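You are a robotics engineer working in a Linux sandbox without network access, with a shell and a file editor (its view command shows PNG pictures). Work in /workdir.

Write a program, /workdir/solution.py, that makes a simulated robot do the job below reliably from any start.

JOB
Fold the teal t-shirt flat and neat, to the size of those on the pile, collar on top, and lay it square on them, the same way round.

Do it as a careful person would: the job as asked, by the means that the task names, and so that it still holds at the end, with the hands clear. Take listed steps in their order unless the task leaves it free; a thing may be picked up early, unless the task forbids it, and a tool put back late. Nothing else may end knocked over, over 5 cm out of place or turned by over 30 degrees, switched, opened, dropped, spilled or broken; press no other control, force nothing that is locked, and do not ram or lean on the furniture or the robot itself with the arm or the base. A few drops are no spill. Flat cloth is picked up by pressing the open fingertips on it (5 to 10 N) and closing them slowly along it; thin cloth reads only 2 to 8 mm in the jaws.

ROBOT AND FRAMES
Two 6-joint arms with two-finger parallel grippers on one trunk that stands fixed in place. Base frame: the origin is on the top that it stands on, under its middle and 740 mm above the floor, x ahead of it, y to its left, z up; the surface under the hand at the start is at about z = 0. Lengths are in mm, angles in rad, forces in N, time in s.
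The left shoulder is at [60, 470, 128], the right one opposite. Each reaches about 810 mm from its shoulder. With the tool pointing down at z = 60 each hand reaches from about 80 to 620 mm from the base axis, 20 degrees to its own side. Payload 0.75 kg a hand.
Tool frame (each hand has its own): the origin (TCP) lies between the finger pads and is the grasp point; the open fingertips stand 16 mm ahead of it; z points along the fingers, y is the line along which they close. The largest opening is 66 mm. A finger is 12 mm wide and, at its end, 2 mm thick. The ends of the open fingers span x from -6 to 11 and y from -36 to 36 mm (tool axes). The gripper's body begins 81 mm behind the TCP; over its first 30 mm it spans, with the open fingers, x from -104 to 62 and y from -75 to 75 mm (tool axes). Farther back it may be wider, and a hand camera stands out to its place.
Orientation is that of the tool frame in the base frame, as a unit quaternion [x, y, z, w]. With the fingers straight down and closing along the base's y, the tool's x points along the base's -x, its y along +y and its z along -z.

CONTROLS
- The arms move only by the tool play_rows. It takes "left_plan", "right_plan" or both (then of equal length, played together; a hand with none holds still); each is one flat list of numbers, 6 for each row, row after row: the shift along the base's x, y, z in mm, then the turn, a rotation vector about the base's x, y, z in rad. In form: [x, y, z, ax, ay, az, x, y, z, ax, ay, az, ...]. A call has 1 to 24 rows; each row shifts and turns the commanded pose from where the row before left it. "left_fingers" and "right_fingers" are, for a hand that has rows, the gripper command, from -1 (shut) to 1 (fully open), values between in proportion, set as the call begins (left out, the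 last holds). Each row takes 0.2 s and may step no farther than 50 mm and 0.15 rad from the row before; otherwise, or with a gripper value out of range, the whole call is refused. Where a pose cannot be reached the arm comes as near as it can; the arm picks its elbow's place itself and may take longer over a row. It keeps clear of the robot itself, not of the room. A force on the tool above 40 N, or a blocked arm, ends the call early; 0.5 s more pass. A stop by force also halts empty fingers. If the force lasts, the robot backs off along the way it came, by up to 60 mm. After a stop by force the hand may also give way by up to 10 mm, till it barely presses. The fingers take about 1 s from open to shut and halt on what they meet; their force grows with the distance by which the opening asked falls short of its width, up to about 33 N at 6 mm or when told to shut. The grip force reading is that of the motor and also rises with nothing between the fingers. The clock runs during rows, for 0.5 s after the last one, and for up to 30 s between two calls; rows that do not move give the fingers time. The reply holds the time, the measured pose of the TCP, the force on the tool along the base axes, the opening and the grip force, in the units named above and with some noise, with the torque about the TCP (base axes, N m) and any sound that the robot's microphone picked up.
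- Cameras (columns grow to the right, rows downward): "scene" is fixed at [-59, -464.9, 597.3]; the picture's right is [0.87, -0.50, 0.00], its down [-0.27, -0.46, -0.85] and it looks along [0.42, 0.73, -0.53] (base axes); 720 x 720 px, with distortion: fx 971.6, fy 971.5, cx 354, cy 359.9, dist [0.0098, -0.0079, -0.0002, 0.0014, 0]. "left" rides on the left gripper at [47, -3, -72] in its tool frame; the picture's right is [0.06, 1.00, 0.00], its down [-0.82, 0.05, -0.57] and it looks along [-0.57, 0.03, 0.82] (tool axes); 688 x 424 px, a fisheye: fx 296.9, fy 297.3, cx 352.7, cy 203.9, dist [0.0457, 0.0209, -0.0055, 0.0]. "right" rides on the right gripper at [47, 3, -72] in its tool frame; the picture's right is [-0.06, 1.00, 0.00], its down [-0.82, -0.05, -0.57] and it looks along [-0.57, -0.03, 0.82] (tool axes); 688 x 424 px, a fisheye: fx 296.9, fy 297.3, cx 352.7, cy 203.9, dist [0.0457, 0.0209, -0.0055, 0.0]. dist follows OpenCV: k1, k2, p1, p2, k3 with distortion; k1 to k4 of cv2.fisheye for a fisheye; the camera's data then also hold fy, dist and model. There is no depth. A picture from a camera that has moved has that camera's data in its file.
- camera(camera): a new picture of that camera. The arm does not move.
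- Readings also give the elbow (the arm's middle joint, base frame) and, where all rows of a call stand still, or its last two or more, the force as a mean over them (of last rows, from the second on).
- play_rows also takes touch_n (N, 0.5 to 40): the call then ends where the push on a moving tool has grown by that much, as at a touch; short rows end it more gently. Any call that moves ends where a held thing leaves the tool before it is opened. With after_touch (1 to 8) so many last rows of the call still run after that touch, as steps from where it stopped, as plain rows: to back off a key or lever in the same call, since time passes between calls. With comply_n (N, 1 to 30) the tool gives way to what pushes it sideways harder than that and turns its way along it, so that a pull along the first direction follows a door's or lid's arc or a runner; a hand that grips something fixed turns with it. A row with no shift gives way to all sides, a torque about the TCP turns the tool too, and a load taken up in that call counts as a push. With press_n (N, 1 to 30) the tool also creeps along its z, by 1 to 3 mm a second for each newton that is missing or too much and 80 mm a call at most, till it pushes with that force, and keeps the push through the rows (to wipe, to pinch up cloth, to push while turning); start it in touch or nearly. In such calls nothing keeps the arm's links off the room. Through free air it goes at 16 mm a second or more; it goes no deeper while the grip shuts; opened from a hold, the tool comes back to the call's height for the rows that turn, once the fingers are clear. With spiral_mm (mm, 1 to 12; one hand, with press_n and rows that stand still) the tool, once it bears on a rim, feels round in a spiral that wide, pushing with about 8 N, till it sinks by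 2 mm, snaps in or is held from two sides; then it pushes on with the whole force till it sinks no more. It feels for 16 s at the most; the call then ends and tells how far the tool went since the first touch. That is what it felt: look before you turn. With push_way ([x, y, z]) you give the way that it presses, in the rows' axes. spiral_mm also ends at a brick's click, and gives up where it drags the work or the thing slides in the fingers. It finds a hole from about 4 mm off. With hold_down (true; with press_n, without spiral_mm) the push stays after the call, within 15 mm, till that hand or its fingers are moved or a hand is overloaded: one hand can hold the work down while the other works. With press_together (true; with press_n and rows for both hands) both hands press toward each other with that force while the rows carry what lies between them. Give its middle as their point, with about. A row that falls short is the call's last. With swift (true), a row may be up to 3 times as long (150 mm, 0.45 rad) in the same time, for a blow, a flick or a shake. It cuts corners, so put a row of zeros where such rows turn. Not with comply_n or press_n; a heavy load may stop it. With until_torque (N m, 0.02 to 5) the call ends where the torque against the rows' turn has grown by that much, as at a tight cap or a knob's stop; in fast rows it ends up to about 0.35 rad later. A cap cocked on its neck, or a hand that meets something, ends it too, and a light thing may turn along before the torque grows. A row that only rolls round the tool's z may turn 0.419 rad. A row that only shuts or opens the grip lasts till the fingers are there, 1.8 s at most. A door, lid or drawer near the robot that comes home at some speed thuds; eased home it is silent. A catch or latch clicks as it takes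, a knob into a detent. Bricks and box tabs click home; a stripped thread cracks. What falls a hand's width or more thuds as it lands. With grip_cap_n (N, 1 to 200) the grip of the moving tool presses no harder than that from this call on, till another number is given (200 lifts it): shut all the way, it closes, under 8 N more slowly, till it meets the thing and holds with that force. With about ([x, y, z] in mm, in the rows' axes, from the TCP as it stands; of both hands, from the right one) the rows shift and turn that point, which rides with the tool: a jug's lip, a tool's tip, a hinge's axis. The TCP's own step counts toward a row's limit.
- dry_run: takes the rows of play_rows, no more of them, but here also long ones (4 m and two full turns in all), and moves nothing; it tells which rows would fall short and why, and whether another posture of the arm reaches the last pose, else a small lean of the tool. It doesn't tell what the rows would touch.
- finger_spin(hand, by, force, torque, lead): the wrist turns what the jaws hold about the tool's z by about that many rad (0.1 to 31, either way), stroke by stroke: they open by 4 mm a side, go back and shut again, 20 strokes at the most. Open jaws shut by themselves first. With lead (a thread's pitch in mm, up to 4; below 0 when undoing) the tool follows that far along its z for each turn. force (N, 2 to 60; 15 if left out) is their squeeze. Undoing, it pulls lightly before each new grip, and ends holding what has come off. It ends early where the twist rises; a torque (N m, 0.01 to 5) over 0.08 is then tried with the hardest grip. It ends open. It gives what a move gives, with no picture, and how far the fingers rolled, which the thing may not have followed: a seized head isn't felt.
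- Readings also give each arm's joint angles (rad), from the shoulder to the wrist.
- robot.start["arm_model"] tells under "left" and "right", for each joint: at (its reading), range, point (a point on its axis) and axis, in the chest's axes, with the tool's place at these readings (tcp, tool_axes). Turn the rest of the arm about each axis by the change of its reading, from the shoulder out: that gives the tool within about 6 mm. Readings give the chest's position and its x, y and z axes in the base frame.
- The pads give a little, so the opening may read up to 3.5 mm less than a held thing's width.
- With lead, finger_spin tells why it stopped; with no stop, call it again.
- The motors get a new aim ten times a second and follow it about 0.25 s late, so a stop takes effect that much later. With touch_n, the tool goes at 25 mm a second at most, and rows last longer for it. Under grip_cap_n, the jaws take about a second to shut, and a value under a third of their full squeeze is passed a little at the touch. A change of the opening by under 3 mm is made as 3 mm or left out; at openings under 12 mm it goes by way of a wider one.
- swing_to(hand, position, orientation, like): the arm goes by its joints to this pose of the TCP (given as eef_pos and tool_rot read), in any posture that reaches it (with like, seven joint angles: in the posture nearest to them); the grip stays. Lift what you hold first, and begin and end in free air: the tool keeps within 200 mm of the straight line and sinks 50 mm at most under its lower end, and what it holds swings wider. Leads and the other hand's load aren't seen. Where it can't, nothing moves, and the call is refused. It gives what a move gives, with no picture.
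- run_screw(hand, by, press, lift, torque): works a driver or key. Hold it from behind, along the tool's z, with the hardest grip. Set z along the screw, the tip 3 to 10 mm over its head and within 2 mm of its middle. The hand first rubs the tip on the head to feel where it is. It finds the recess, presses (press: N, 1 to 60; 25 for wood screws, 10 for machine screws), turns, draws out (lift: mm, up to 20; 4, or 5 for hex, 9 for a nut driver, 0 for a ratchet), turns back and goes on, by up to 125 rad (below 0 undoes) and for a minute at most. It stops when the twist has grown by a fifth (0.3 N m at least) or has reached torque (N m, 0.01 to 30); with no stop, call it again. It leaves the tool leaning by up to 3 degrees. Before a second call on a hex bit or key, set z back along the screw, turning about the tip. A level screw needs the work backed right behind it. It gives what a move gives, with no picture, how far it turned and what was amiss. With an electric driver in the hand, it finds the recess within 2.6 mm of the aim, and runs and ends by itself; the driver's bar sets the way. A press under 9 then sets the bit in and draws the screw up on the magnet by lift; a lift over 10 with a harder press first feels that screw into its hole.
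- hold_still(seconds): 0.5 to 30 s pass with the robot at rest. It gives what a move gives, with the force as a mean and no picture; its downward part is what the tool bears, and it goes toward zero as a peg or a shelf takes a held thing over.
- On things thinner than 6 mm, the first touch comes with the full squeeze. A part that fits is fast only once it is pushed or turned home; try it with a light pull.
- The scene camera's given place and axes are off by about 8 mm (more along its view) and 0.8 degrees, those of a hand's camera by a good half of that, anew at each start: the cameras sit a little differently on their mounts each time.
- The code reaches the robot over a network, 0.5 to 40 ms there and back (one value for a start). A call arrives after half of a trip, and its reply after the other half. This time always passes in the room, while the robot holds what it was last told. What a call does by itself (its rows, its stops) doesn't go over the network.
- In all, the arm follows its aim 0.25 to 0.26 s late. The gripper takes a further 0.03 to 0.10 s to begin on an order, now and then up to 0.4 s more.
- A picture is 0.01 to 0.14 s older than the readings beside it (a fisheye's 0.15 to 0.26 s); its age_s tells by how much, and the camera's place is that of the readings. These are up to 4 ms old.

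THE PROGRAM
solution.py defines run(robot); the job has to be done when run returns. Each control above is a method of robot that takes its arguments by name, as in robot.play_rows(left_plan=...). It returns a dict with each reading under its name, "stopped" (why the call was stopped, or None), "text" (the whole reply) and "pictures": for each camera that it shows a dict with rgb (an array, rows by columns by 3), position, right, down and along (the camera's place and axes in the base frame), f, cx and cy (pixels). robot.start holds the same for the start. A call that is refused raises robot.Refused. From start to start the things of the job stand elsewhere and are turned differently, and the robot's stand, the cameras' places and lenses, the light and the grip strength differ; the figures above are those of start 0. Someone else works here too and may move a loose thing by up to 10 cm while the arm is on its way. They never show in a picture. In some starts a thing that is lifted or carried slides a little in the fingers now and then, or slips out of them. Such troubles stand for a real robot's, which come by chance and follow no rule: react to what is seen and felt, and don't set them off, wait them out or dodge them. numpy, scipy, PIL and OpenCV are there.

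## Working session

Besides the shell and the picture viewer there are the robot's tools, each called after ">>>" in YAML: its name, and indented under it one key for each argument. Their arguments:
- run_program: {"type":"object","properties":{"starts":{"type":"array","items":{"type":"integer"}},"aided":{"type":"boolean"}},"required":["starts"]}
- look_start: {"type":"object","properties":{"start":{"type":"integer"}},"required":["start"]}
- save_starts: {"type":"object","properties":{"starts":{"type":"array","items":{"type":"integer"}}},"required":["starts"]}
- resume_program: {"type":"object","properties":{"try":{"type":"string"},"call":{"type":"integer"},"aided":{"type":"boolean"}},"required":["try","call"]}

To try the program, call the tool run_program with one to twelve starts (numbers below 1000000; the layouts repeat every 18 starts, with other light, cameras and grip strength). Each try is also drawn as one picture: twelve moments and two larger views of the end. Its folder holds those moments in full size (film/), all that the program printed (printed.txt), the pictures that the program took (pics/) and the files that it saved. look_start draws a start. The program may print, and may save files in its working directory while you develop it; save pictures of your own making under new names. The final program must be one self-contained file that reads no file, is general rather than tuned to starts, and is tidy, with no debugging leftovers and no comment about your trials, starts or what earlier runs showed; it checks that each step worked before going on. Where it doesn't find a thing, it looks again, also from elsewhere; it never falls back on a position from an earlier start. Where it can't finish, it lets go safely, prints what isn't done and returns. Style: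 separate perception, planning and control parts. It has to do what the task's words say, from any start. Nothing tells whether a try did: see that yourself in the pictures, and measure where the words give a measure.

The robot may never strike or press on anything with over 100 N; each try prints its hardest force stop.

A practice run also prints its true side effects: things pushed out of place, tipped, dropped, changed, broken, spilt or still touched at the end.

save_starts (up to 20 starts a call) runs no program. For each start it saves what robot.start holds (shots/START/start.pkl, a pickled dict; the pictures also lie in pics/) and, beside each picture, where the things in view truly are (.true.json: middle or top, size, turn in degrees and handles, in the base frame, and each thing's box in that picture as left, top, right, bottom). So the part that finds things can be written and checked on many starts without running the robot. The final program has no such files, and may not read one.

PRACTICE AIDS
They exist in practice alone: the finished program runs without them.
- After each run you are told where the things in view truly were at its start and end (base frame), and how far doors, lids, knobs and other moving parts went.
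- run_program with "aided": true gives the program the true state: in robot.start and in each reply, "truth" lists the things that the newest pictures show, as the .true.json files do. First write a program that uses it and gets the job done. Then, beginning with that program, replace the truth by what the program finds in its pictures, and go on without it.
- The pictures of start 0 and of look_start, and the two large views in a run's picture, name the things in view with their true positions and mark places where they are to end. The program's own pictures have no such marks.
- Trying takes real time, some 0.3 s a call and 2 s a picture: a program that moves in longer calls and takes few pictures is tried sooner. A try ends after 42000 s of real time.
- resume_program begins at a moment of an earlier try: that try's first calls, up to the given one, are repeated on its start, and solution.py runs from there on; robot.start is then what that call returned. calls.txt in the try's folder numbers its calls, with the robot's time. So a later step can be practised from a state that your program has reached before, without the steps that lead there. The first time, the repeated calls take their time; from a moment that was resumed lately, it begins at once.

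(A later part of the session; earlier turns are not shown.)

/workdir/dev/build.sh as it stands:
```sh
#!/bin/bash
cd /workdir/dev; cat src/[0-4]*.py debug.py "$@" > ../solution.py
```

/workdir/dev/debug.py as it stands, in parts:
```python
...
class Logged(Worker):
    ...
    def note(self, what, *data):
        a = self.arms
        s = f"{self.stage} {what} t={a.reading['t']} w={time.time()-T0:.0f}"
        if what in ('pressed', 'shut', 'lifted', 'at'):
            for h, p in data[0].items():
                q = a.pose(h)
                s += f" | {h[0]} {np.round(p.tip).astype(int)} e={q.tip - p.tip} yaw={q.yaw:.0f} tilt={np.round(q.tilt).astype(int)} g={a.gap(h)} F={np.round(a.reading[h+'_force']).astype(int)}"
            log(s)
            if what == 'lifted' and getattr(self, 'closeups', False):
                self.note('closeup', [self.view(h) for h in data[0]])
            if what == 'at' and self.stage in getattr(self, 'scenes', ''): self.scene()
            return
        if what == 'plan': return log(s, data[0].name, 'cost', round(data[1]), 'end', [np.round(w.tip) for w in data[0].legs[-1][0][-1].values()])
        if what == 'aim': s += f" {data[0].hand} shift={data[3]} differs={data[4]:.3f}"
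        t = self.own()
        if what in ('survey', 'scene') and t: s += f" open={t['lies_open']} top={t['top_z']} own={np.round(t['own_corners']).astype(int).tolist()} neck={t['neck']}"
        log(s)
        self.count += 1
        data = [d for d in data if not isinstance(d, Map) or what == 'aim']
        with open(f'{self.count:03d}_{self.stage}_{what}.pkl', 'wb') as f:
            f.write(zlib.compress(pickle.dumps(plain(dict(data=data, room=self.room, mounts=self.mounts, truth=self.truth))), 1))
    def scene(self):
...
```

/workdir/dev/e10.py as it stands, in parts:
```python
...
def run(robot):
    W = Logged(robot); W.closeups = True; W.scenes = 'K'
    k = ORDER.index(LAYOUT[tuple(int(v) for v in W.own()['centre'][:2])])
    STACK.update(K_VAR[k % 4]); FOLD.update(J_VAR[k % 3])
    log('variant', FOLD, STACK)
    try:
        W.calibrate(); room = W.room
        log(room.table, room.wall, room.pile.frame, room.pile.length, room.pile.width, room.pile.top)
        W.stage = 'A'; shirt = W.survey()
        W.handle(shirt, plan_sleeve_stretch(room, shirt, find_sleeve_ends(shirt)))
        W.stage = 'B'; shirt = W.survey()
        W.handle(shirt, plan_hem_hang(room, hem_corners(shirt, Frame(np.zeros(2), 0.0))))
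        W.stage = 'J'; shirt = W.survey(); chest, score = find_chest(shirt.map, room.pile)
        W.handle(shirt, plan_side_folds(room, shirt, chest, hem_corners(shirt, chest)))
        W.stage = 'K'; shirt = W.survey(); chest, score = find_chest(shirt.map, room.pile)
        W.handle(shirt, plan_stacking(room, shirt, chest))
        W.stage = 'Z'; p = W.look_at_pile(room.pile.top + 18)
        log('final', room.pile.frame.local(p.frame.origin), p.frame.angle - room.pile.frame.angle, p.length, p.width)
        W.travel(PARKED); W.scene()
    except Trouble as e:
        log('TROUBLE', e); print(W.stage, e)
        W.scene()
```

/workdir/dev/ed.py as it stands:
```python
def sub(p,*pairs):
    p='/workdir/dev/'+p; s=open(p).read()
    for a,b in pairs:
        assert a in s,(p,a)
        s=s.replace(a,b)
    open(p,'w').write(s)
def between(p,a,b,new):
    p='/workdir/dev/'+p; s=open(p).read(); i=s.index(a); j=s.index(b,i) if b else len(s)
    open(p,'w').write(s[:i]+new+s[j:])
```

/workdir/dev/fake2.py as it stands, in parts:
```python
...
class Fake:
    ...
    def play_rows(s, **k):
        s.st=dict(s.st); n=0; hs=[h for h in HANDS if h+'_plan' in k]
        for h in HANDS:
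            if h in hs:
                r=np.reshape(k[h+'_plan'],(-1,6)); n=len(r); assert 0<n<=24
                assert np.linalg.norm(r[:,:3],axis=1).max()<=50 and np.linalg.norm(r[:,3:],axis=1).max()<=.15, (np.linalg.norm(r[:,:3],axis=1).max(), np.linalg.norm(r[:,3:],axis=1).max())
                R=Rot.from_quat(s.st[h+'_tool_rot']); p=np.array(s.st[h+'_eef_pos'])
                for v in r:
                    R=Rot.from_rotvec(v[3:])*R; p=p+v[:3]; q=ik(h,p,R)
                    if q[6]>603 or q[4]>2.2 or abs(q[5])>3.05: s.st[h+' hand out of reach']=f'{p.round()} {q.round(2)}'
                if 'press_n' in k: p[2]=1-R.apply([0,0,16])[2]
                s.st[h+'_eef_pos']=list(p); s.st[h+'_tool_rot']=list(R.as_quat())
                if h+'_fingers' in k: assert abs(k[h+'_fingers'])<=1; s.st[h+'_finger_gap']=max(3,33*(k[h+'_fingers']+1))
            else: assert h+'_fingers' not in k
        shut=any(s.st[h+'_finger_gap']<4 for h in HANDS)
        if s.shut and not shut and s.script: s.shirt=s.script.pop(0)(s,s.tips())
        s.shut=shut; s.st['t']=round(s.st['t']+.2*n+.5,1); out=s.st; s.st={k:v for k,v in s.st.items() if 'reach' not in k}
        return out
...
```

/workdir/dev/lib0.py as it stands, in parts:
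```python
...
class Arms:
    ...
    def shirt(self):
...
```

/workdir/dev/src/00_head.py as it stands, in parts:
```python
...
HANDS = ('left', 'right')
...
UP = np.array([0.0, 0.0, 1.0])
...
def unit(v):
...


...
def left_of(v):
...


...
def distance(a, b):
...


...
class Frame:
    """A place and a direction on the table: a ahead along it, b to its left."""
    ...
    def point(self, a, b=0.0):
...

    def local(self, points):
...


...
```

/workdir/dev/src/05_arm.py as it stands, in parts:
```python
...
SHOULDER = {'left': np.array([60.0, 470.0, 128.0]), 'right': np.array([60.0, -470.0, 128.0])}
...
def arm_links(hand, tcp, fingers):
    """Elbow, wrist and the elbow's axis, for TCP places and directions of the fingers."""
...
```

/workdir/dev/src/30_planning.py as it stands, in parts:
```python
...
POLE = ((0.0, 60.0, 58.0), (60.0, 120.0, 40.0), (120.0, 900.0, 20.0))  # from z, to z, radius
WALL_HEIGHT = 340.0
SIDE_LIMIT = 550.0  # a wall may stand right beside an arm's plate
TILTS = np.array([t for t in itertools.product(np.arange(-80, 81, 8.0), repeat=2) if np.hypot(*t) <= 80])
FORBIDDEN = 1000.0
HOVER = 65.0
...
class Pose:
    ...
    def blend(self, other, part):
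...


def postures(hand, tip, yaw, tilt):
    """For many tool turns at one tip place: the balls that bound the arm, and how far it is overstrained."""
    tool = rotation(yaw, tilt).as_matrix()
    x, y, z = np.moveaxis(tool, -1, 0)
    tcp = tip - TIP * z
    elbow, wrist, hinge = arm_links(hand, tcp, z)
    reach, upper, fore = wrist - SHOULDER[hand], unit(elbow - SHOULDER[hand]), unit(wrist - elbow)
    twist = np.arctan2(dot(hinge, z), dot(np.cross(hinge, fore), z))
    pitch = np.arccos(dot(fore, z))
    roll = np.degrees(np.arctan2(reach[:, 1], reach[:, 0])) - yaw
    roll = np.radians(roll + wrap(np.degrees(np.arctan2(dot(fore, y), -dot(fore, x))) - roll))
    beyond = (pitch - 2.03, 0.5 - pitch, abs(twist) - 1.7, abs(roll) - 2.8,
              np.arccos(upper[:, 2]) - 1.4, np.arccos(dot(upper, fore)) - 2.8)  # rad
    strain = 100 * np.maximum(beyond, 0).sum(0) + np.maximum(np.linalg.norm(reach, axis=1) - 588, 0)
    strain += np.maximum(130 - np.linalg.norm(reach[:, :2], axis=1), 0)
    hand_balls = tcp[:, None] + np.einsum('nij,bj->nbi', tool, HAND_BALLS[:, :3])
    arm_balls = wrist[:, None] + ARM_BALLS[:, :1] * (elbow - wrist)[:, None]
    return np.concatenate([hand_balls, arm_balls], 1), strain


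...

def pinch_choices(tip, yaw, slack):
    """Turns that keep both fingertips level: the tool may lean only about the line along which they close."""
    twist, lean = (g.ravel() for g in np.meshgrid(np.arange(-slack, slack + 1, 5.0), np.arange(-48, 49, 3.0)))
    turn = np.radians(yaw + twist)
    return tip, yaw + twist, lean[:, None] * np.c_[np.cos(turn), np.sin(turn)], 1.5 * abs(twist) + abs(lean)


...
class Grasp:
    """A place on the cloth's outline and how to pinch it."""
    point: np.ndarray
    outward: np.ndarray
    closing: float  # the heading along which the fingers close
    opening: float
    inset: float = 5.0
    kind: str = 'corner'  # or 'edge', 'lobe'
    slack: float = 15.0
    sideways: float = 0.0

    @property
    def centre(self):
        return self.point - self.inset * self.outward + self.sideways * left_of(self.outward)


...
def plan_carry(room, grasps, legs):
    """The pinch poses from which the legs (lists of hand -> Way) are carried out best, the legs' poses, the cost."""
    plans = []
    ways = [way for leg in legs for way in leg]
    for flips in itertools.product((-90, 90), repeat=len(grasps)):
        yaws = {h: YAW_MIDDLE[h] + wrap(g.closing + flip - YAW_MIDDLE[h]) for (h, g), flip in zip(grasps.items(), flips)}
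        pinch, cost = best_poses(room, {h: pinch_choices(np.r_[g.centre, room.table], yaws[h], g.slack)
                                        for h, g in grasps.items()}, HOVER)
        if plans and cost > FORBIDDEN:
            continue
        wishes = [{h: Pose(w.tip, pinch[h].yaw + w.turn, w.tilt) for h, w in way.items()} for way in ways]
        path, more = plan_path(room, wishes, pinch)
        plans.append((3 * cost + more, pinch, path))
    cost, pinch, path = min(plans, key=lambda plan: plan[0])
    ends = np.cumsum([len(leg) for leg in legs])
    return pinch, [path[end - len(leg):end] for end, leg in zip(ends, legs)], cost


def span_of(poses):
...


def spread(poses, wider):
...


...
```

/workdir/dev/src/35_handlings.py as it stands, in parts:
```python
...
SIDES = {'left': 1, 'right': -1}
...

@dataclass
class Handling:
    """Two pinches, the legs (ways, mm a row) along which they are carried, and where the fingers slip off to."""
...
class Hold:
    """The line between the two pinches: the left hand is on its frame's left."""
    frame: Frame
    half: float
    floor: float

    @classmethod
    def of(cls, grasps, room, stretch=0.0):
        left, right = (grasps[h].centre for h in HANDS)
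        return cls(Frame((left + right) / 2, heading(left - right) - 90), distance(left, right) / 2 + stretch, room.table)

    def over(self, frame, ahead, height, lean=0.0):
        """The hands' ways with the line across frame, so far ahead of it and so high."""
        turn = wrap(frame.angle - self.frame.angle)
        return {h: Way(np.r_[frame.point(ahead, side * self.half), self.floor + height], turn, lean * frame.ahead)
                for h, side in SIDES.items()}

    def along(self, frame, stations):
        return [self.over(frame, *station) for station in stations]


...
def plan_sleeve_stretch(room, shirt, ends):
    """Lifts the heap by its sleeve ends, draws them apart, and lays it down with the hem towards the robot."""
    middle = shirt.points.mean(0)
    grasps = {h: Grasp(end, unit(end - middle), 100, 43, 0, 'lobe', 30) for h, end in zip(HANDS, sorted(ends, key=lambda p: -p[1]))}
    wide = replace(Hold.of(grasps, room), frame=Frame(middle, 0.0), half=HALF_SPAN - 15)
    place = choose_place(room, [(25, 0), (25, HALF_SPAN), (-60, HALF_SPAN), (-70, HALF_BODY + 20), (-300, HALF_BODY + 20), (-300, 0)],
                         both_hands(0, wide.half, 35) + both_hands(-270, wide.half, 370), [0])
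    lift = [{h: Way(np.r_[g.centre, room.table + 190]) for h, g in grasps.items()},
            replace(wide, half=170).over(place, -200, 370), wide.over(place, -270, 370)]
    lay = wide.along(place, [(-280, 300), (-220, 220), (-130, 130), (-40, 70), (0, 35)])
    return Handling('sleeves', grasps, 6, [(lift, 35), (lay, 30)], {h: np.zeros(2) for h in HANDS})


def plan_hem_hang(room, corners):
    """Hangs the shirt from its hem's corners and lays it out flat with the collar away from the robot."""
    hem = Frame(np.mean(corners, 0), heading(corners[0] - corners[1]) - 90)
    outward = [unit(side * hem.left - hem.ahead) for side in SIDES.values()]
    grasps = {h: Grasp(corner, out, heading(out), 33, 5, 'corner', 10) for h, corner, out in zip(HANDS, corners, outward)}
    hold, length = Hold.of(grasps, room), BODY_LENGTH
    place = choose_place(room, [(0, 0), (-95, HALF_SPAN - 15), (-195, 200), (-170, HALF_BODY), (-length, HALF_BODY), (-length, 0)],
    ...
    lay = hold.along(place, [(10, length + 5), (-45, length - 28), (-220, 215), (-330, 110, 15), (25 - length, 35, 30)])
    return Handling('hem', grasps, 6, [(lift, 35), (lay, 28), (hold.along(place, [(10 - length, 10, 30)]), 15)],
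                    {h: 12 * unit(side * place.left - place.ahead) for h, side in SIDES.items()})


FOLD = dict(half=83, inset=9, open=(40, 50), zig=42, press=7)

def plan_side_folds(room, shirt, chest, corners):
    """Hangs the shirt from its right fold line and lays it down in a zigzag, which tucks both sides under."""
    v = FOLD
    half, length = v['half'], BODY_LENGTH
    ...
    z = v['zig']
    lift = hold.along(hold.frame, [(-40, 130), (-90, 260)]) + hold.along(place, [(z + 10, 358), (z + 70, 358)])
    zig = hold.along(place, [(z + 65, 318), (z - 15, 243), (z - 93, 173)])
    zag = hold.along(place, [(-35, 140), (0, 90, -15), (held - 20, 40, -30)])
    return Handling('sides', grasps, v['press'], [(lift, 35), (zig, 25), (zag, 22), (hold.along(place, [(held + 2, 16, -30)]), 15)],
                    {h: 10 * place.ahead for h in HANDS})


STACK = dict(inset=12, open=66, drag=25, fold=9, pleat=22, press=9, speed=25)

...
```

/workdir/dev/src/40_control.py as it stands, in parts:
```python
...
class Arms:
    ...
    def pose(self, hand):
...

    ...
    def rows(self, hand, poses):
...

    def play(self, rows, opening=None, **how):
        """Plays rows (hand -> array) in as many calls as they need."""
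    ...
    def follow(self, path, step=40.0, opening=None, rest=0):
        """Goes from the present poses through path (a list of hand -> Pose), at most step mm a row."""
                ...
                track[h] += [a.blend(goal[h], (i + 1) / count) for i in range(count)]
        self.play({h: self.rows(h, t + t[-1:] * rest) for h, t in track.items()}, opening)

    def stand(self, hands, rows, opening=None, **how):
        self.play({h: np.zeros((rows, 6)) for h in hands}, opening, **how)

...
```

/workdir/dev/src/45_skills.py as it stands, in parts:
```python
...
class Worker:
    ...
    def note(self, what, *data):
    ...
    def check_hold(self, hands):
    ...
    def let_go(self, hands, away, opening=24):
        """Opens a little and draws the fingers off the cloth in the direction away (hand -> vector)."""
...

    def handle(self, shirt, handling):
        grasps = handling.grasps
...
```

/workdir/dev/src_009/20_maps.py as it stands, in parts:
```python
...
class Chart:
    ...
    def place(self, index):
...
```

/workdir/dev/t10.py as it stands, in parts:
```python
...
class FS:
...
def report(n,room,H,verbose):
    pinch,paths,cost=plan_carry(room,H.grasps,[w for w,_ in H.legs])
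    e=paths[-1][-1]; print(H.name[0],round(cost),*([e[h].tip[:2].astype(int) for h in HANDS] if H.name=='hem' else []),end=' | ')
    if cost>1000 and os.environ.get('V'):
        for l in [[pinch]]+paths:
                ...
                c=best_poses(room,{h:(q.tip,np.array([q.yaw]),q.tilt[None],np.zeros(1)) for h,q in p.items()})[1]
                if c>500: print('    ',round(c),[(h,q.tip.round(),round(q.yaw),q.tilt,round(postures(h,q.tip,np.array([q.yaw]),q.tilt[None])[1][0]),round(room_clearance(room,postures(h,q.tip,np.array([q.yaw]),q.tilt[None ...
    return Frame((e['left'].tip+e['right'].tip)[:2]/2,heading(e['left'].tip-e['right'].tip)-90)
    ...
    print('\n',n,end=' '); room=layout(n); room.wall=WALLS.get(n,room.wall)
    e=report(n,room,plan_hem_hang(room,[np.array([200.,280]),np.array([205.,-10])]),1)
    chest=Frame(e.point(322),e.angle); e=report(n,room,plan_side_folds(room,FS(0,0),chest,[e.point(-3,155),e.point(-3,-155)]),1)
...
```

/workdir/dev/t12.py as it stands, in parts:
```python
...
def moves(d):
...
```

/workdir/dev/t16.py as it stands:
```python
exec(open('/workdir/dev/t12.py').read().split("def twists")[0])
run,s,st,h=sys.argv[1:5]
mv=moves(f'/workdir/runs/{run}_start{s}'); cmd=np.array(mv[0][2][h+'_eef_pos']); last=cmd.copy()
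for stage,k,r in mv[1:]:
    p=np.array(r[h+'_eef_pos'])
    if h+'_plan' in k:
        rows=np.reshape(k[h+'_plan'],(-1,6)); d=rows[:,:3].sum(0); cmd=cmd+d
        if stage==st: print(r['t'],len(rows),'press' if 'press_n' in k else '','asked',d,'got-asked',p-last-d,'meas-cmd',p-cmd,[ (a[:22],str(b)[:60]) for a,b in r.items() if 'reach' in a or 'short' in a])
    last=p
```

```bash
cd /workdir/dev && python3 t16.py 010 13 J left | tail -12 | cut -c1-110; python3 t16.py 010 13 J right | tail -12| cut -c1-110;  python3 t16.py 010 5 K left | tail -9| cut -c1-110; grep -h '^K at' ../runs/010_start13/log.txt
```

```text
145.9 5 press asked [0. 0. 0.] got-asked [ 1.5 -1.3 -7.9] meas-cmd [  1.   2. -28.] []
152.5 6 press asked [0. 0. 0.] got-asked [ 3.3  2.1 -0.1] meas-cmd [  4.3   4.1 -28.1] []
153.4 2  asked [-0.2 -0.6 34.9] got-asked [ -7.3   4.  -27. ] meas-cmd [ -2.9   8.1 -55.1] []
157.7 17  asked [ 48.9  43.  339.1] got-asked [  2.6 -11.7  11.5] meas-cmd [ -0.3  -3.6 -43.6] []
158.4 1  asked [ -2.6  11.7 -11.5] got-asked [ 1.8 -5.7 -8.7] meas-cmd [  1.6  -9.3 -52.3] []
161.4 12  asked [ -13.1  157.7 -164.4] got-asked [-3.5  8.2 18.9] meas-cmd [ -1.9  -1.1 -33.4] []
162.2 1  asked [  3.5  -8.2 -18.9] got-asked [-1.3  3.6 -2.3] meas-cmd [ -3.2   2.5 -35.7] []
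164.6 9  asked [   8.7 -105.9 -135. ] got-asked [-1.9 -0.3 -1.9] meas-cmd [ -5.1   2.3 -37.6] []
165.8 3  asked [  4.3 -21.6 -22.1] got-asked [ 1.5  0.4 -0.8] meas-cmd [ -3.5   2.6 -38.4] []
166.5 1  asked [-1.5 -0.4  0.8] got-asked [ 1.8 -0.  -0.9] meas-cmd [ -1.7   2.6 -39.3] []
168.3 1  asked [0. 0. 0.] got-asked [-0.5  0.5  1. ] meas-cmd [ -2.2   3.1 -38.3] []
169.8 4  asked [ -9.7 -11.7  70.4] got-asked [  0.5  -0.7 -15. ] meas-cmd [ -1.6   2.3 -53.3] []
145.9 5 press asked [0. 0. 0.] got-asked [-0.5  1.2 -8.7] meas-cmd [ -0.1  -2.4 -20.9] []
152.5 6 press asked [0. 0. 0.] got-asked [-0.6  1.3  0. ] meas-cmd [ -0.7  -1.1 -20.9] []
153.4 2  asked [-0.2 -0.  35. ] got-asked [ -1.6  -8.3 -19.9] meas-cmd [ -2.3  -9.4 -40.8] []
157.7 17  asked [ 21.3 -17.2 341.3] got-asked [ 4.7  8.1 14.4] meas-cmd [  2.4  -1.3 -26.4] []
158.4 1  asked [ -4.7  -8.1 -14.4] got-asked [ 0.7  5.  -7.3] meas-cmd [  3.1   3.8 -33.6] []
161.4 12  asked [ -12.8  154.9 -177.4] got-asked [ 0.6 -9.2  2.9] meas-cmd [  3.7  -5.4 -30.7] []
162.2 1  asked [-0.6  9.2 -2.9] got-asked [ 1.   1.6 -1.1] meas-cmd [  4.7  -3.9 -31.8] []
164.6 9  asked [  13.9 -108.2 -132.7] got-asked [-4.7  0.1 -4.4] meas-cmd [  0.   -3.8 -36.2] []
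165.8 3  asked [  6.1 -19.7 -18.7] got-asked [-0.8  0.2  8.8] meas-cmd [ -0.7  -3.6 -27.4] []
166.5 1  asked [ 0.8 -0.2 -8.8] got-asked [-0.5 -3.5  1. ] meas-cmd [ -1.2  -7.1 -26.4] []
168.3 1  asked [0. 0. 0.] got-asked [ 0.4 -0.6 -0.3] meas-cmd [ -0.8  -7.7 -26.7] []
169.8 4  asked [  5.7 -20.7  69.3] got-asked [ -1.6   1.  -11.9] meas-cmd [ -2.4  -6.7 -38.6] []
207.7 6 press asked [0. 0. 0.] got-asked [-0.5 -0.5 -0.1] meas-cmd [  24.1   -1.6 -118.4] []
208.7 2  asked [ 1.3  0.7 34.8] got-asked [ -6.3   4.4 -17. ] meas-cmd [  17.9    2.7 -135.4] []
213.8 22  asked [  -8.7 -178.5  274.6] got-asked [ 4.  -1.3  2.8] meas-cmd [  21.8    1.4 -132.6] []
214.5 1  asked [-4.   1.3 -2.8] got-asked [  3.4  -6.  -10.9] meas-cmd [  25.2   -4.7 -143.5] []
218.3 16  asked [-159.6 -112.9 -184.7] got-asked [ 3.9  8.3 12.6] meas-cmd [  29.1    3.6 -130.9] []
219.2 1  asked [ -3.9  -8.3 -12.6] got-asked [-2.1 -0.1 -0.1] meas-cmd [  26.9    3.4 -131. ] []
220.6 4  asked [-24.5 -17.2 -31. ] got-asked [-0.9 -2.   4.3] meas-cmd [  26.     1.5 -126.7] []
221.6 1  asked [0. 0. 0.] got-asked [-1.2  0.5 -1. ] meas-cmd [  24.8    2.  -127.7] []
223.1 4  asked [-6.2  9.8 67.5] got-asked [ -0.3   0.6 -23.4] meas-cmd [  24.5    2.5 -151.1] []
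K at t=209.1 w=1376 | l [ 290 -210  298] e=[  1.1  -6.5 -16.3] yaw=77 tilt=[  8 -63] g=6.4 F=[  6 -15   3] | r [ 261 -338  298] e=[-0.8 -0.5  2.2] yaw=-102 tilt=[0 0] g=6.0 F=[4 4 4]
K at t=214.0 w=1484 | l [ 100 -168  100] e=[ 0.1  3.  -4.2] yaw=77 tilt=[ -8 -24] g=6.4 F=[-2 11 -2] | r [  72 -296  100] e=[-0.6 -2.  -1.8] yaw=-103 tilt=[-32 -17] g=6.0 F=[0 1 2]
K at t=216.6 w=1533 | l [  68 -160   72] e=[ 0.2  0.4 -2.4] yaw=78 tilt=[ -8 -24] g=6.4 F=[  3 -13   1] | r [  40 -289   72] e=[-0.5  0.3 -0.8] yaw=-103 tilt=[-32  -8] g=6.0 F=[ 3  4 -1]
```

```bash
cd /workdir/dev && cat > t17.py <<'EOF'
exec(open('/workdir/dev/t12.py').read().split("def twists")[0])
def ikq(h,p,R):
    z=R.apply(UP); e,w,hinge=arm_links(h,p,z); r=w-SHOULDER[h]; u=unit(e-SHOULDER[h]); f=unit(w-e); out=np.cross(hinge,UP)
    up=math.atan2(u@out,u[2]); fo=math.atan2(f@out,f[2])
    return np.degrees([math.atan2(r[1],r[0]),up,fo-up,math.atan2(hinge@z,np.cross(hinge,f)@z),math.acos(f@z)]),np.array([(w+80*z-SHOULDER[h])@out,(e-SHOULDER[h])@out,(w+80*z-e)@out])/500
for j in range(5):
  for h in HANDS:
    X=[];Y=[]
    for s in (0,1,2,4,6,7,9,11,3,13,5,16):
        mv=moves(f'/workdir/runs/010_start{s}'); prev=None; last=mv[0][2]; sg=0
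        for stage,k,r in mv[1:]:
            p=np.array(last[h+'_eef_pos']); R=Rot.from_quat(last[h+'_tool_rot']); last=r
            if h+'_plan' not in k: continue
            if 'press_n' in k: prev=None; continue
            q=ikq(h,p,R)[0]; v=0
            for row in np.reshape(k[h+'_plan'],(-1,6)):
                p=p+row[:3]; R=Rot.from_rotvec(row[3:])*R; q2,g=ikq(h,p,R); v=q2[j]-q[j]; q=q2
                if abs(v)>.01: sg=np.sign(v)
            m=ikq(h,np.array(r[h+'_eef_pos']),Rot.from_quat(r[h+'_tool_rot']))[0]
            f=np.r_[g,sg,v,np.tanh(v)]
            if prev is not None: X.append(f-prev); Y.append(m[j]-q[j])
            prev=f
    X=np.array(X);Y=np.array(Y); c=np.linalg.lstsq(X,Y,rcond=1e-6)[0]; print(j,h,len(Y),np.round(c,2).tolist(),Y.std().round(2),(Y-X@c).std().round(2))
EOF
python3 t17.py
```

```text
0 left 847 [1.22, -0.94, 2.16, 0.08, 0.05, -0.46] 0.94 0.9
0 right 847 [-0.88, 0.93, -1.81, -0.05, 0.02, -0.11] 0.44 0.42
1 left 847 [3.37, -7.64, 11.01, -0.28, -0.06, 0.21] 1.53 1.24
1 right 847 [1.85, -5.87, 7.73, 0.1, -0.44, 0.62] 1.51 1.19
2 left 847 [-0.99, 9.1, -10.09, -0.21, 0.14, -0.73] 2.43 2.03
2 right 847 [1.41, 4.67, -3.26, -0.01, 0.05, -1.24] 2.5 1.98
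3 left 847 [-0.5, 0.73, -1.23, -0.22, -0.05, 0.03] 0.94 0.88
3 right 847 [1.02, -1.5, 2.52, -0.14, -0.02, -0.12] 0.64 0.58
4 left 847 [-4.28, -1.11, -3.17, -0.23, -0.39, 0.52] 2.23 1.92
4 right 847 [-1.93, -1.22, -0.71, -0.01, 0.03, -0.47] 1.32 1.17
```

```bash
cd /workdir/dev && python3 - <<'EOF'
exec(open('/workdir/dev/t17.py').read().split("for j in range(5)")[0])
for s in (13,):
    mv=moves(f'/workdir/runs/010_start{s}'); last=mv[0][2]; h='left'; acc=np.zeros(5)
    for stage,k,r in mv[1:]:
        p=np.array(last[h+'_eef_pos']); R=Rot.from_quat(last[h+'_tool_rot']); t0=last['t']; last=r
        if stage not in ('','A') : continue
        Q=[ikq(h,p,R)[0]]
        for row in np.reshape(k[h+'_plan'],(-1,6)):
            p=p+row[:3]; R=Rot.from_rotvec(row[3:])*R; Q.append(ikq(h,p,R)[0])
        V=np.diff(Q,axis=0); mo=V[np.abs(V).sum(1)>.01]; m=ikq(h,np.array(r[h+'_eef_pos']),Rot.from_quat(r[h+'_tool_rot']))[0]; acc+=m-Q[-1]
        print(r['t'],len(V),'P' if 'press_n' in k else ' ','q',Q[-1][:3].round(),'lastv',(mo[-1] if len(mo) else V[-1])[:3],'miss',(m-Q[-1])[[0,1,2,4]],'acc',acc[:3])
print(mv[20][2]['text'])
EOF
```

```text
4.3 16   q [-72.   8.  57.] lastv [-2.9 -1.3 -1.5] miss [-0.   1.2 -1.2  0.8] acc [-0.   1.2 -1.2]
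7.5 10   q [-48.  27.  34.] lastv [ 3.2  4.5 -6.2] miss [ 0.4 -1.3  1.3 -0.8] acc [ 0.4 -0.1  0. ]
10.6 10   q [-72.  31.  48.] lastv [-3.6  2.6 -0.6] miss [-0.1 -0.3  0.3 -0.3] acc [ 0.2 -0.4  0.4]
13.8 10   q [-49.  -3.  82.] lastv [ 5.5 -4.4  2.9] miss [ 0.6  1.  -1.3  0.5] acc [ 0.8  0.6 -0.9]
21.4 10   q [-29.  -4.  85.] lastv [3.3 0.2 0.5] miss [ 0.  -0.3  0.3  0.2] acc [ 0.8  0.3 -0.6]
23.4 6   q [-29.  -4.  85.] lastv [-0.   0.2 -0.2] miss [ 0.  -0.4  0.5 -0.2] acc [ 0.8 -0.1 -0.1]
25.5 6   q [-29.  -4.  85.] lastv [-0.   0.2 -0.2] miss [-0.  -0.3  0.4 -0.1] acc [ 0.8 -0.4  0.3]
28.9 10   q [-67.   7.  56.] lastv [-5.7  3.9 -7.6] miss [-0.3  1.  -1.4  0.6] acc [ 0.5  0.6 -1.1]
31.9 10   q [-35.   4.  58.] lastv [ 5.5  0.6 -0.7] miss [ 0.4 -0.1 -0.1  0.7] acc [ 0.9  0.6 -1.2]
34.8 10   q [-38.  28.  38.] lastv [-0.5  4.7 -4.6] miss [ 0.4 -0.6  1.9 -0.9] acc [ 1.3 -0.1  0.7]
44.1 24   q [-60.  21.  73.] lastv [-1.   0.3  0.8] miss [-0.3 -0.3 -0.4 -0.2] acc [ 1.  -0.4  0.3]
46.9 11   q [-67.  28.  84.] lastv [-0.   2.   3.6] miss [ 0.  -0.1 -0.4  0.8] acc [ 1.  -0.6 -0.1]
48.2 3   q [-66.  31.  87.] lastv [0.3 1.9 1.8] miss [-0.4 -0.2  0.9 -0.7] acc [ 0.6 -0.8  0.7]
49.1 2   q [-66.  33.  89.] lastv [0.2 1.  0.1] miss [ 0.2  0.  -0.2  0.1] acc [ 0.8 -0.8  0.5]
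50.7 5 P q [-66.  33.  88.] lastv [0. 0. 0.] miss [ 0.1  0.8  0.4 -1.9] acc [0.9 0.1 1. ]
57.2 6 P q [-66.  34.  89.] lastv [0. 0. 0.] miss [ 0.  0.  0. -0.] acc [0.9 0.1 1. ]
58.1 2   q [-66.  31.  87.] lastv [ 0.  -1.6 -1.3] miss [-0.   1.6  0.7  0.1] acc [0.8 1.7 1.7]
62.6 19   q [ -8. -25.  95.] lastv [ 7.5 -2.7  5. ] miss [-0.8  1.  -2.5 -1.3] acc [ 0.1  2.6 -0.9]
63.3 1   q [ -8. -25.  95.] lastv [ 0.8 -1.   2.5] miss [0.3 0.2 0.1 0.4] acc [ 0.3  2.8 -0.8]
67.9 20   q [-25.  29.  89.] lastv [ 1.3  4.5 -3.1] miss [-0.8 -0.4  1.7 -0.3] acc [-0.4  2.4  0.9]
68.6 1   q [-25.  29.  89.] lastv [ 0.8  0.4 -1.7] miss [ 0.2  0.2 -0.2 -0.2] acc [-0.2  2.6  0.7]
70.2 1   q [-25.  30.  89.] lastv [0. 0. 0.] miss [ 0.4 -0.   0.  -0. ] acc [0.2 2.6 0.7]
71.6 4   q [-24.  24.  82.] lastv [-0.  -1.2 -2.3] miss [ 0.1  1.6 -0.1 -0.4] acc [0.3 4.2 0.7]
t: 67.9
left_eef_pos: [415.8, 285.8, 47.0]
left_tool_rot: [-0.101, 0.994, -0.014, -0.03]
left_force: [-3.6, -0.6, 0.1]
left_wrist_torque: [-0.1, 0.15, 0.04]
left_finger_gap: 4.4
left_finger_force: 29.5
left_joint angles: [0.45, 0.307, 0.0, 1.785, 0.065, 1.087, 0.621]
left_elbow: [193.0, 405.9, 396.0]
right_eef_pos: [417.8, -148.1, 51.5]
right_tool_rot: [0.995, 0.102, -0.008, -0.015]
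right_force: [-5.8, -2.7, 1.2]
right_wrist_torque: [-0.11, 0.09, 0.03]
right_finger_gap: 6.4
right_finger_force: 8.9
right_joint angles: [0.719, 0.52, 0.0, 1.419, 0.037, 1.201, -2.641]
right_elbow: [211.0, -338.1, 359.1]
left joints allow a turn about the tool's z of: [3.665, -2.443]
right joints allow a turn about the tool's z of: [5.585, -0.349]
chest position: [-0.1, 0.0, 128.1]
chest axes: [[1.0, 0.0, 0.0], [0.0, 1.0, 0.0], [0.0, 0.0, 1.0]]
```

```bash
cd /workdir/dev && for s in 0 5 9 4; do grep -h -m1 '^K scene' ../runs/010_start$s/log.txt;  grep -h -m1 '^K at' ../runs/010_start$s/log.txt | cut -c20-60; done; python3 - <<'EOF'
exec(open('/workdir/dev/ed.py').read())
sub('src/35_handlings.py',("FOLD = dict(half=83, inset=9, open=(40, 50), zig=42, press=7)","FOLD = dict(half=88, inset=6, open=(44, 54), zig=44, press=7)"))
between('src/35_handlings.py',"STACK = dict",None,'''STACK = dict(inset=46, open=66, fold=9, pleat=26, press=9, stretch=2)


def plan_stacking(room, shirt, chest):
    """Lifts the strip at its middle, so that the halves hang back to back, and lays it on the pile, collar first."""
    pile, v = room.pile, STACK
    front = pile.length / 2
    edges = [shirt.edge(chest.point(-front - v['fold'], side * pile.width / 2), side * chest.left, 45) for side in SIDES.values()]
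    grasps = {h: Grasp(edge, side * chest.left, chest.angle, v['open'], v['inset'], 'edge', 0)
              for (h, side), edge in zip(SIDES.items(), edges)}
    hold = Hold.of(grasps, room, v['stretch'])
    lift = hold.along(hold.frame, [(35, 90), (85, 175), (100, 260)])
    hold = replace(hold, floor=pile.top)
    hang = pile.length + v['fold'] - v['pleat']
    for drag in (25, 10, -5):
        start = front + drag
        legs = [(lift + hold.along(pile.frame, [(start + 8, hang + 42)]), 25),
                (hold.along(pile.frame, [(start, hang + 15)]), 12),
                (hold.along(pile.frame, [(start - 45, hang - 25)]), 18),
                (hold.along(pile.frame, [(0, front), (58 - front, 48)]), 20),
                (hold.along(pile.frame, [(v['pleat'] - front, 20)]), 12)]
        yield Handling('stack', grasps, v['press'], legs, {h: -10 * pile.frame.ahead for h in HANDS})
''')
sub('src/35_handlings.py',("    return Handling('sleeves'","    yield Handling('sleeves'"),("    return Handling('hem', grasps, 6, [(lift, 35), (lay, 28), (hold.along(place, [(10 - length, 10, 30)]), 15)],\n ","    yield Handling('hem', grasps, 6, [(lift, 35), (lay, 28), (hold.along(place, [(10 - length, 10, 30)]), 15)],\n"),
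("""    zig = hold.along(place, [(z + 65, 318), (z - 15, 243), (z - 93, 173)])
    zag = hold.along(place, [(-35, 140), (0, 90, -15), (held - 20, 40, -30)])
    return Handling('sides', grasps, v['press'], [(lift, 35), (zig, 25), (zag, 22), (hold.along(place, [(held + 2, 16, -30)]), 15)],
                    {h: 10 * place.ahead for h in HANDS})""",
"""    legs = [(lift, 35), (hold.along(place, [(z + 62, 326)]), 18),
            (hold.along(place, [(z - 15, 251), (z - 95, 180)]), 25),
            (hold.along(place, [(-35, 145), (0, 97, -15), (held - 20, 40, -30)]), 22),
            (hold.along(place, [(held + 2, 16, -30)]), 15)]
    yield Handling('sides', grasps, v['press'], legs, {h: 10 * place.ahead for h in HANDS})"""),
("[(z + 10, 358), (z + 70, 358)]","[(z + 10, 362), (z + 70, 362)]"))
between('src/45_skills.py',"    def handle(",None,'''    def handle(self, shirt, handlings):
        handling, pinch, paths, cost = choose_handling(self.room, handlings)
        grasps = handling.grasps
        self.note('plan', handling, cost)
        wider = span_of(self.pinch(shirt, grasps, pinch, handling.press)) - span_of(pinch)
        for path, (_, step) in zip(paths, handling.legs):
            path = [spread(poses, wider) for poses in path]
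            self.arms.follow(path, step)
            self.note('at', path[-1])
            self.check_hold(grasps)
        if max(distance(self.arms.pose(h).tip, p.tip) for h, p in path[-1].items()) > 7:
            self.arms.follow(path[-1:], step)
            self.note('at', path[-1])
        self.let_go(list(grasps), handling.away)
''')
sub('src/35_handlings.py',('''@dataclass
class Hold:''','''def choose_handling(room, handlings):
    """The first of these that the arms can do, else the one they come nearest to; with its poses and their cost."""
    plans = []
    for handling in handlings:
        plans.append((handling, *plan_carry(room, handling.grasps, [ways for ways, _ in handling.legs])))
        if plans[-1][-1] < FORBIDDEN:
            break
    return min(plans, key=lambda plan: plan[-1])


@dataclass
class Hold:'''))
sub('src/30_planning.py',("FORBIDDEN = 1000.0","FORBIDDEN = 10000.0"),("0.5 - pitch","0.35 - pitch"))
between('src/40_control.py',"        self.play({h: self.rows(h, t + t[-1:] * rest)","    def stand",'''        for t in track.values():
            t[-1:] = [t[-2].blend(t[-1], 0.7)] + t[-1:] * (1 + rest)  # the last row is split so as to stop softly
        self.play({h: self.rows(h, t) for h, t in track.items()}, opening)

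''')
sub('t10.py',("    pinch,paths,cost=plan_carry(room,H.grasps,[w for w,_ in H.legs])","    H,pinch,paths,cost=choose_handling(room,H)\n    if H.name=='stack': print('start',round(room.pile.frame.local(paths[1][-1]['left'].tip)[0]-106.5),'yaw',*[round(pinch[h].yaw) for h in HANDS],*[p[h].tilt.astype(int) for p in (pinch,paths[1][-1],paths[-1][-1]) for h in HANDS],end=' ')"),
("cost>1000 and","cost>FORBIDDEN and"),("if c>500","if c>5000"))
between('t10.py',"    e=report(n,room,plan_hem_hang",None,'''    if os.environ.get('ALL'):
        e=report(n,room,plan_hem_hang(room,[np.array([200.,280]),np.array([205.,-10])]),1)
        chest=Frame(e.point(322),e.angle); e=report(n,room,plan_side_folds(room,FS(0,0),chest,[e.point(-3,155),e.point(-3,-155)]),1)
    STACK['inset']=int(os.environ.get('I',46))
    report(n,room,plan_stacking(room,FS(0,0),Frame(np.array([425.,125]),5.)),1)
''')
EOF
I=54 python3 t10.py 0 1 2 3 4 5 6 7 8 > ../tmp/a.txt & I=54 python3 t10.py 9 10 11 12 13 14 15 16 17 > ../tmp/b.txt; wait; cat ../tmp/a.txt ../tmp/b.txt
```

```text
K scene top=319.0 own=[[237, -140, 97], [272, -254, 113], [260, -159, 162], [289, -243, 175]] neck=[288.0, -184.0, 108.0]
 | l [ 252 -116  297] e=[  4.4  -4.8 -12.
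K scene top=319.0 own=[[290, -52, 82], [307, -125, 122], [334, -56, 155], [314, -106, 150]] neck=[363.0, -79.0, 101.0]
 | l [290 -28 291] e=[  3.5  -5.8 -11.1] 
K scene top=328.0 own=[[232, -275, 131], [195, -327, 120], [239, -257, 197], [208, -330, 189]] neck=[253.0, -292.0, 131.0]
 | l [ 236 -228  300] e=[-0.6 -5.4 -9.1] 
K scene top=318.0 own=[[290, -160, 98], [308, -232, 121], [324, -189, 142], [311, -161, 135]] neck=[358.0, -211.0, 96.0]
 | l [ 299 -114  302] e=[  3.9  -4.8 -14.

 0 start 25 yaw -85 -85 [  3 -41] [0 8] [ 24 -40] [0 0] [ -8 -40] [-32  -8] s 770 | 
 1 start 25 yaw 95 -85 [  2 -23] [-2 23] [  0 -48] [0 0] [-24 -32] [0 0] s 680 | 
 2 start 25 yaw -85 -85 [  3 -41] [0 8] [  0 -40] [0 8] [-16 -48] [-24  -8] s 771 | 
 3 start -5 yaw 95 -85 [  2 -23] [-2 23] [ 16 -72] [-16   8] [  0 -32] [-32   8] s 11047 | 
 4 start 25 yaw -85 -85 [  3 -41] [0 8] [ 24 -40] [0 0] [  0 -32] [-32   0] s 716 | 
 5 start 25 yaw -85 -85 [  3 -41] [0 8] [  8 -32] [ 0 16] [  8 -40] [0 0] s 669 | 
 6 start 25 yaw 95 -85 [  2 -23] [-2 23] [  0 -48] [0 0] [-48 -24] [-8  0] s 738 | 
 7 start 25 yaw -85 -85 [  3 -41] [0 8] [ 16 -56] [0 0] [  8 -40] [-24  -8] s 756 | 
 8 start 25 yaw 95 -85 [  2 -23] [-2 23] [  0 -48] [0 0] [-40 -32] [-16   0] s 712 | 
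 9 start 25 yaw 95 -85 [  2 -23] [-2 23] [  8 -64] [ 0 48] [-16 -24] [-40   8] s 1025 | 
 10 start 25 yaw -85 -85 [  3 -41] [0 8] [ 16 -40] [0 0] [ -8 -32] [-40   8] s 737 | 
 11 start 25 yaw 95 -85 [  2 -23] [-2 23] [  8 -48] [0 0] [-16 -24] [-40  16] s 773 | 
 12 start 25 yaw 95 -85 [  2 -23] [-2 23] [ 24 -56] [-8 -8] [ -8 -24] [-32   8] s 819 | 
 13 start 25 yaw 95 -85 [  2 -23] [-2 23] [ 16 -64] [-8 -8] [ -8 -32] [-32   0] s 859 | 
 14 start 25 yaw -85 -85 [  3 -41] [0 8] [ 16 -48] [0 0] [  0 -32] [-24   0] s 724 | 
 15 start 25 yaw 95 -85 [  2 -23] [-2 23] [ 16 -64] [ 0 48] [-16 -24] [-40   8] s 996 | 
 16 start 25 yaw 95 -85 [  2 -23] [-2 23] [ 16 -72] [-8  0] [ -8 -40] [-32  -8] s 879 | 
 17 start 25 yaw 95 -85 [  2 -26] [-1 20] [  0 -48] [0 0] [-24 -40] [0 0] s 638 | 
```

```bash
cd /workdir/dev && python3 - <<'EOF'
exec(open('/workdir/dev/ed.py').read())
sub('src/30_planning.py',("def pinch_choices(tip, yaw, slack):","def pinch_choices(tip, yaw, slack, wished_tilt):"),
("    return tip, yaw + twist, lean[:, None] * np.c_[np.cos(turn), np.sin(turn)], 1.5 * abs(twist) + abs(lean)",
"    tilt = lean[:, None] * np.c_[np.cos(turn), np.sin(turn)]\n    return tip, yaw + twist, tilt, 1.5 * abs(twist) + np.linalg.norm(tilt - wished_tilt, axis=1)"),
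("    sideways: float = 0.0\n","    lean: float = 0.0  # wished for, with the fingers pointing inward\n"),
(" + self.sideways * left_of(self.outward)",""),
("yaws[h], g.slack)","yaws[h], g.slack, -g.lean * g.outward)"))
sub('src/35_handlings.py',("    floor: float\n","    floor: float\n    leans: dict\n"),
("""distance(left, right) / 2 + stretch, room.table)""","""distance(left, right) / 2 + stretch, room.table,
                   {h: g.lean for h, g in grasps.items()})"""),
("""turn, lean * frame.ahead)
                for h, side in SIDES.items()}""","""turn,
                       lean * frame.ahead - side * self.leans[h] * frame.left) for h, side in SIDES.items()}"""),
("v['inset'], 'edge', 0)","v['inset'], 'edge', 0, v['lean'][h])"),("stretch=2)","stretch=2, lean=dict(left=44, right=4))"))
sub('debug.py',("if what == 'at' and self.stage in getattr(self, 'scenes', ''): self.scene()","""if what == 'lifted': self.legs = 0
            if what == 'at':
                self.legs += 1
                if self.stage + str(self.legs) in getattr(self, 'scenes', ''): self.scene()"""))
EOF
sed -e 's/^K_VAR = .*/K_VAR = [dict(inset=40), dict(inset=47), dict(inset=54)]/' -e 's/^J_VAR = .*/J_VAR = [dict(open=(40, 50)), dict(open=(46, 56), half=85, zig=47)]/' -e 's/K_VAR\[k % 4\]/K_VAR[k % 3]/; s/J_VAR\[k % 3\]/J_VAR[k % 2]/' -e "s/W.scenes = 'K'/W.scenes = 'K2 K3'/" -e 's/ORDER = .*/ORDER = [0, 1, 2, 4, 6, 7, 3, 11, 9, 13, 5, 16]/' e10.py > e11.py; ./build.sh e11.py;  (python3 fake2.py 9 & python3 fake2.py 3; wait); grep -h 'plan\|!!\|TROUBLE\|final' ../tmp/fake{3,9}/log.txt | cut -c1-150; grep '^K at\|^K shut' ../tmp/fake9/log.txt | sed 's/e=\[[^]]*\]//g; s/F=\[[^]]*\]//g'
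```

```text
9 t 186.4 cpu 36
3 t 186.5 cpu 39
A plan t=25.4 w=14 sleeves cost 104 end [array([480., 275.,  35.]), array([ 480., -175.,   35.])]
B plan t=64.5 w=20 hem cost 569 end [array([102., 217.,  10.]), array([ 89., -81.,  10.])]
J plan t=103.6 w=27 sides cost 727 end [array([515.,  44.,  16.]), array([117.,  10.,  16.])]
K plan t=145.4 w=37 stack cost 573 end [array([ 101., -177.,   75.]), array([  58., -272.,   75.])]
final [ 9.  -0.5] -0.015164802682605227 220.00033002037975 176.6032429314855
A plan t=26.0 w=14 sleeves cost 192 end [array([440., 285.,  35.]), array([ 440., -165.,   35.])]
B plan t=65.3 w=21 hem cost 550 end [array([ 95., 210.,  10.]), array([ 95., -90.,  10.])]
J plan t=104.4 w=28 sides cost 718 end [array([516.,  44.,  16.]), array([116.,   9.,  16.])]
K plan t=146.0 w=34 stack cost 541 end [array([  20., -174.,   75.]), array([  -4., -246.,   75.])]
final [ 9.1 -0.6] -0.4222723566495432 219.09456570004022 177.15286306465487
K shut t=156.5 w=34 | l [302 149   0]  yaw=-85 tilt=[  4 -42] g=3  | r [308  78   0]  yaw=-85 tilt=[-1  9] g=3 
K at t=164.8 w=34 | l [ 227 -243  291]  yaw=-108 tilt=[ -6 -74] g=3  | r [ 203 -315  291]  yaw=-108 tilt=[ 1 44] g=3 
K at t=166.1 w=34 | l [ 219 -240  264]  yaw=-108 tilt=[ -6 -66] g=3  | r [ 196 -312  264]  yaw=-108 tilt=[-7 44] g=3 
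K at t=167.6 w=34 | l [ 177 -226  224]  yaw=-108 tilt=[-14 -58] g=3  | r [ 153 -298  224]  yaw=-108 tilt=[-15  52] g=3 
K at t=170.9 w=34 | l [  51 -184  103]  yaw=-108 tilt=[-14 -42] g=3  | r [  27 -256  103]  yaw=-108 tilt=[-47   4] g=3 
K at t=172.4 w=34 | l [  20 -174   75]  yaw=-108 tilt=[-22 -42] g=3  | r [  -4 -246   75]  yaw=-108 tilt=[-39   4] g=3 
```

```bash
cd /workdir/dev && python3 - <<'EOF'
exec(open('/workdir/dev/ed.py').read())
sub('src/30_planning.py',("np.maximum(130 - np.linalg","np.maximum(LEAST_REACH[hand] - np.linalg"),("WALL_HEIGHT = 340.0\n","WALL_HEIGHT = 340.0\nLEAST_REACH = {'left': 130.0, 'right': 235.0}  # of the wrist; the right elbow has no room to lean back\n"))
sub('fake2.py',("                    if q[6]>603 or","                    if h=='right' and -470+305.9*math.sin(q[1])*math.sin(q[0])<-500: s.st['elbow reach']=f'{p.round()} {-470+305.9*math.sin(q[1])*math.sin(q[0]):.0f}'\n                    if q[6]>603 or"))
EOF
./build.sh e11.py;  (python3 fake2.py 9 5 & python3 fake2.py 16 13; wait); grep -h 'K plan\|!!\|TROUBLE\|final' ../tmp/fake{16,9,5,13}/log.txt | cut -c1-150; grep '^K at\|^K shut' ../tmp/fake9/log.txt | sed 's/e=\[[^]]*\]//g; s/F=\[[^]]*\]//g'
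```

```text
16 t 186.4 cpu 37
13 t 186.8 cpu 36
9 t 185.8 cpu 38
5 t 184.1 cpu 36
K plan t=147.2 w=34 stack cost 410 end [array([  80., -211.,   75.]), array([  68., -286.,   75.])]
final [ 9.4 -1. ] -0.3027119471955295 218.53186553822593 177.25671986070466
K plan t=146.0 w=35 stack cost 509 end [array([  20., -174.,   75.]), array([  -4., -246.,   75.])]
final [ 9.1 -0.6] -0.4688513771234142 219.0577926024636 177.2002441925285
K plan t=147.4 w=34 stack cost 190 end [array([ 122., -169.,   75.]), array([ 176., -241.,   75.])]
final [ 8.9 -1.4] -0.6137096476398582 219.34943053721764 177.28371511412618
K plan t=147.8 w=33 stack cost 389 end [array([  67., -175.,   75.]), array([  44., -277.,   75.])]
final [ 9.5 -0.5] -0.3755136801068808 218.28701620803088 177.19450280818637
K shut t=156.5 w=36 | l [302 149   0]  yaw=-85 tilt=[  4 -42] g=3  | r [308  78   0]  yaw=-85 tilt=[-1  9] g=3 
K at t=164.8 w=36 | l [ 227 -243  291]  yaw=-108 tilt=[ -6 -74] g=3  | r [ 203 -315  291]  yaw=-108 tilt=[-23  12] g=3 
K at t=166.1 w=36 | l [ 219 -240  264]  yaw=-108 tilt=[ -6 -66] g=3  | r [ 196 -312  264]  yaw=-108 tilt=[-23  -4] g=3 
K at t=167.6 w=36 | l [ 177 -226  224]  yaw=-108 tilt=[-14 -58] g=3  | r [ 153 -298  224]  yaw=-108 tilt=[-31 -12] g=3 
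K at t=170.3 w=36 | l [  51 -184  103]  yaw=-108 tilt=[-14 -42] g=3  | r [  27 -256  103]  yaw=-108 tilt=[-47   4] g=3 
K at t=171.8 w=36 | l [  20 -174   75]  yaw=-108 tilt=[-14 -42] g=3  | r [  -4 -246   75]  yaw=-93 tilt=[-31  -4] g=3 
```

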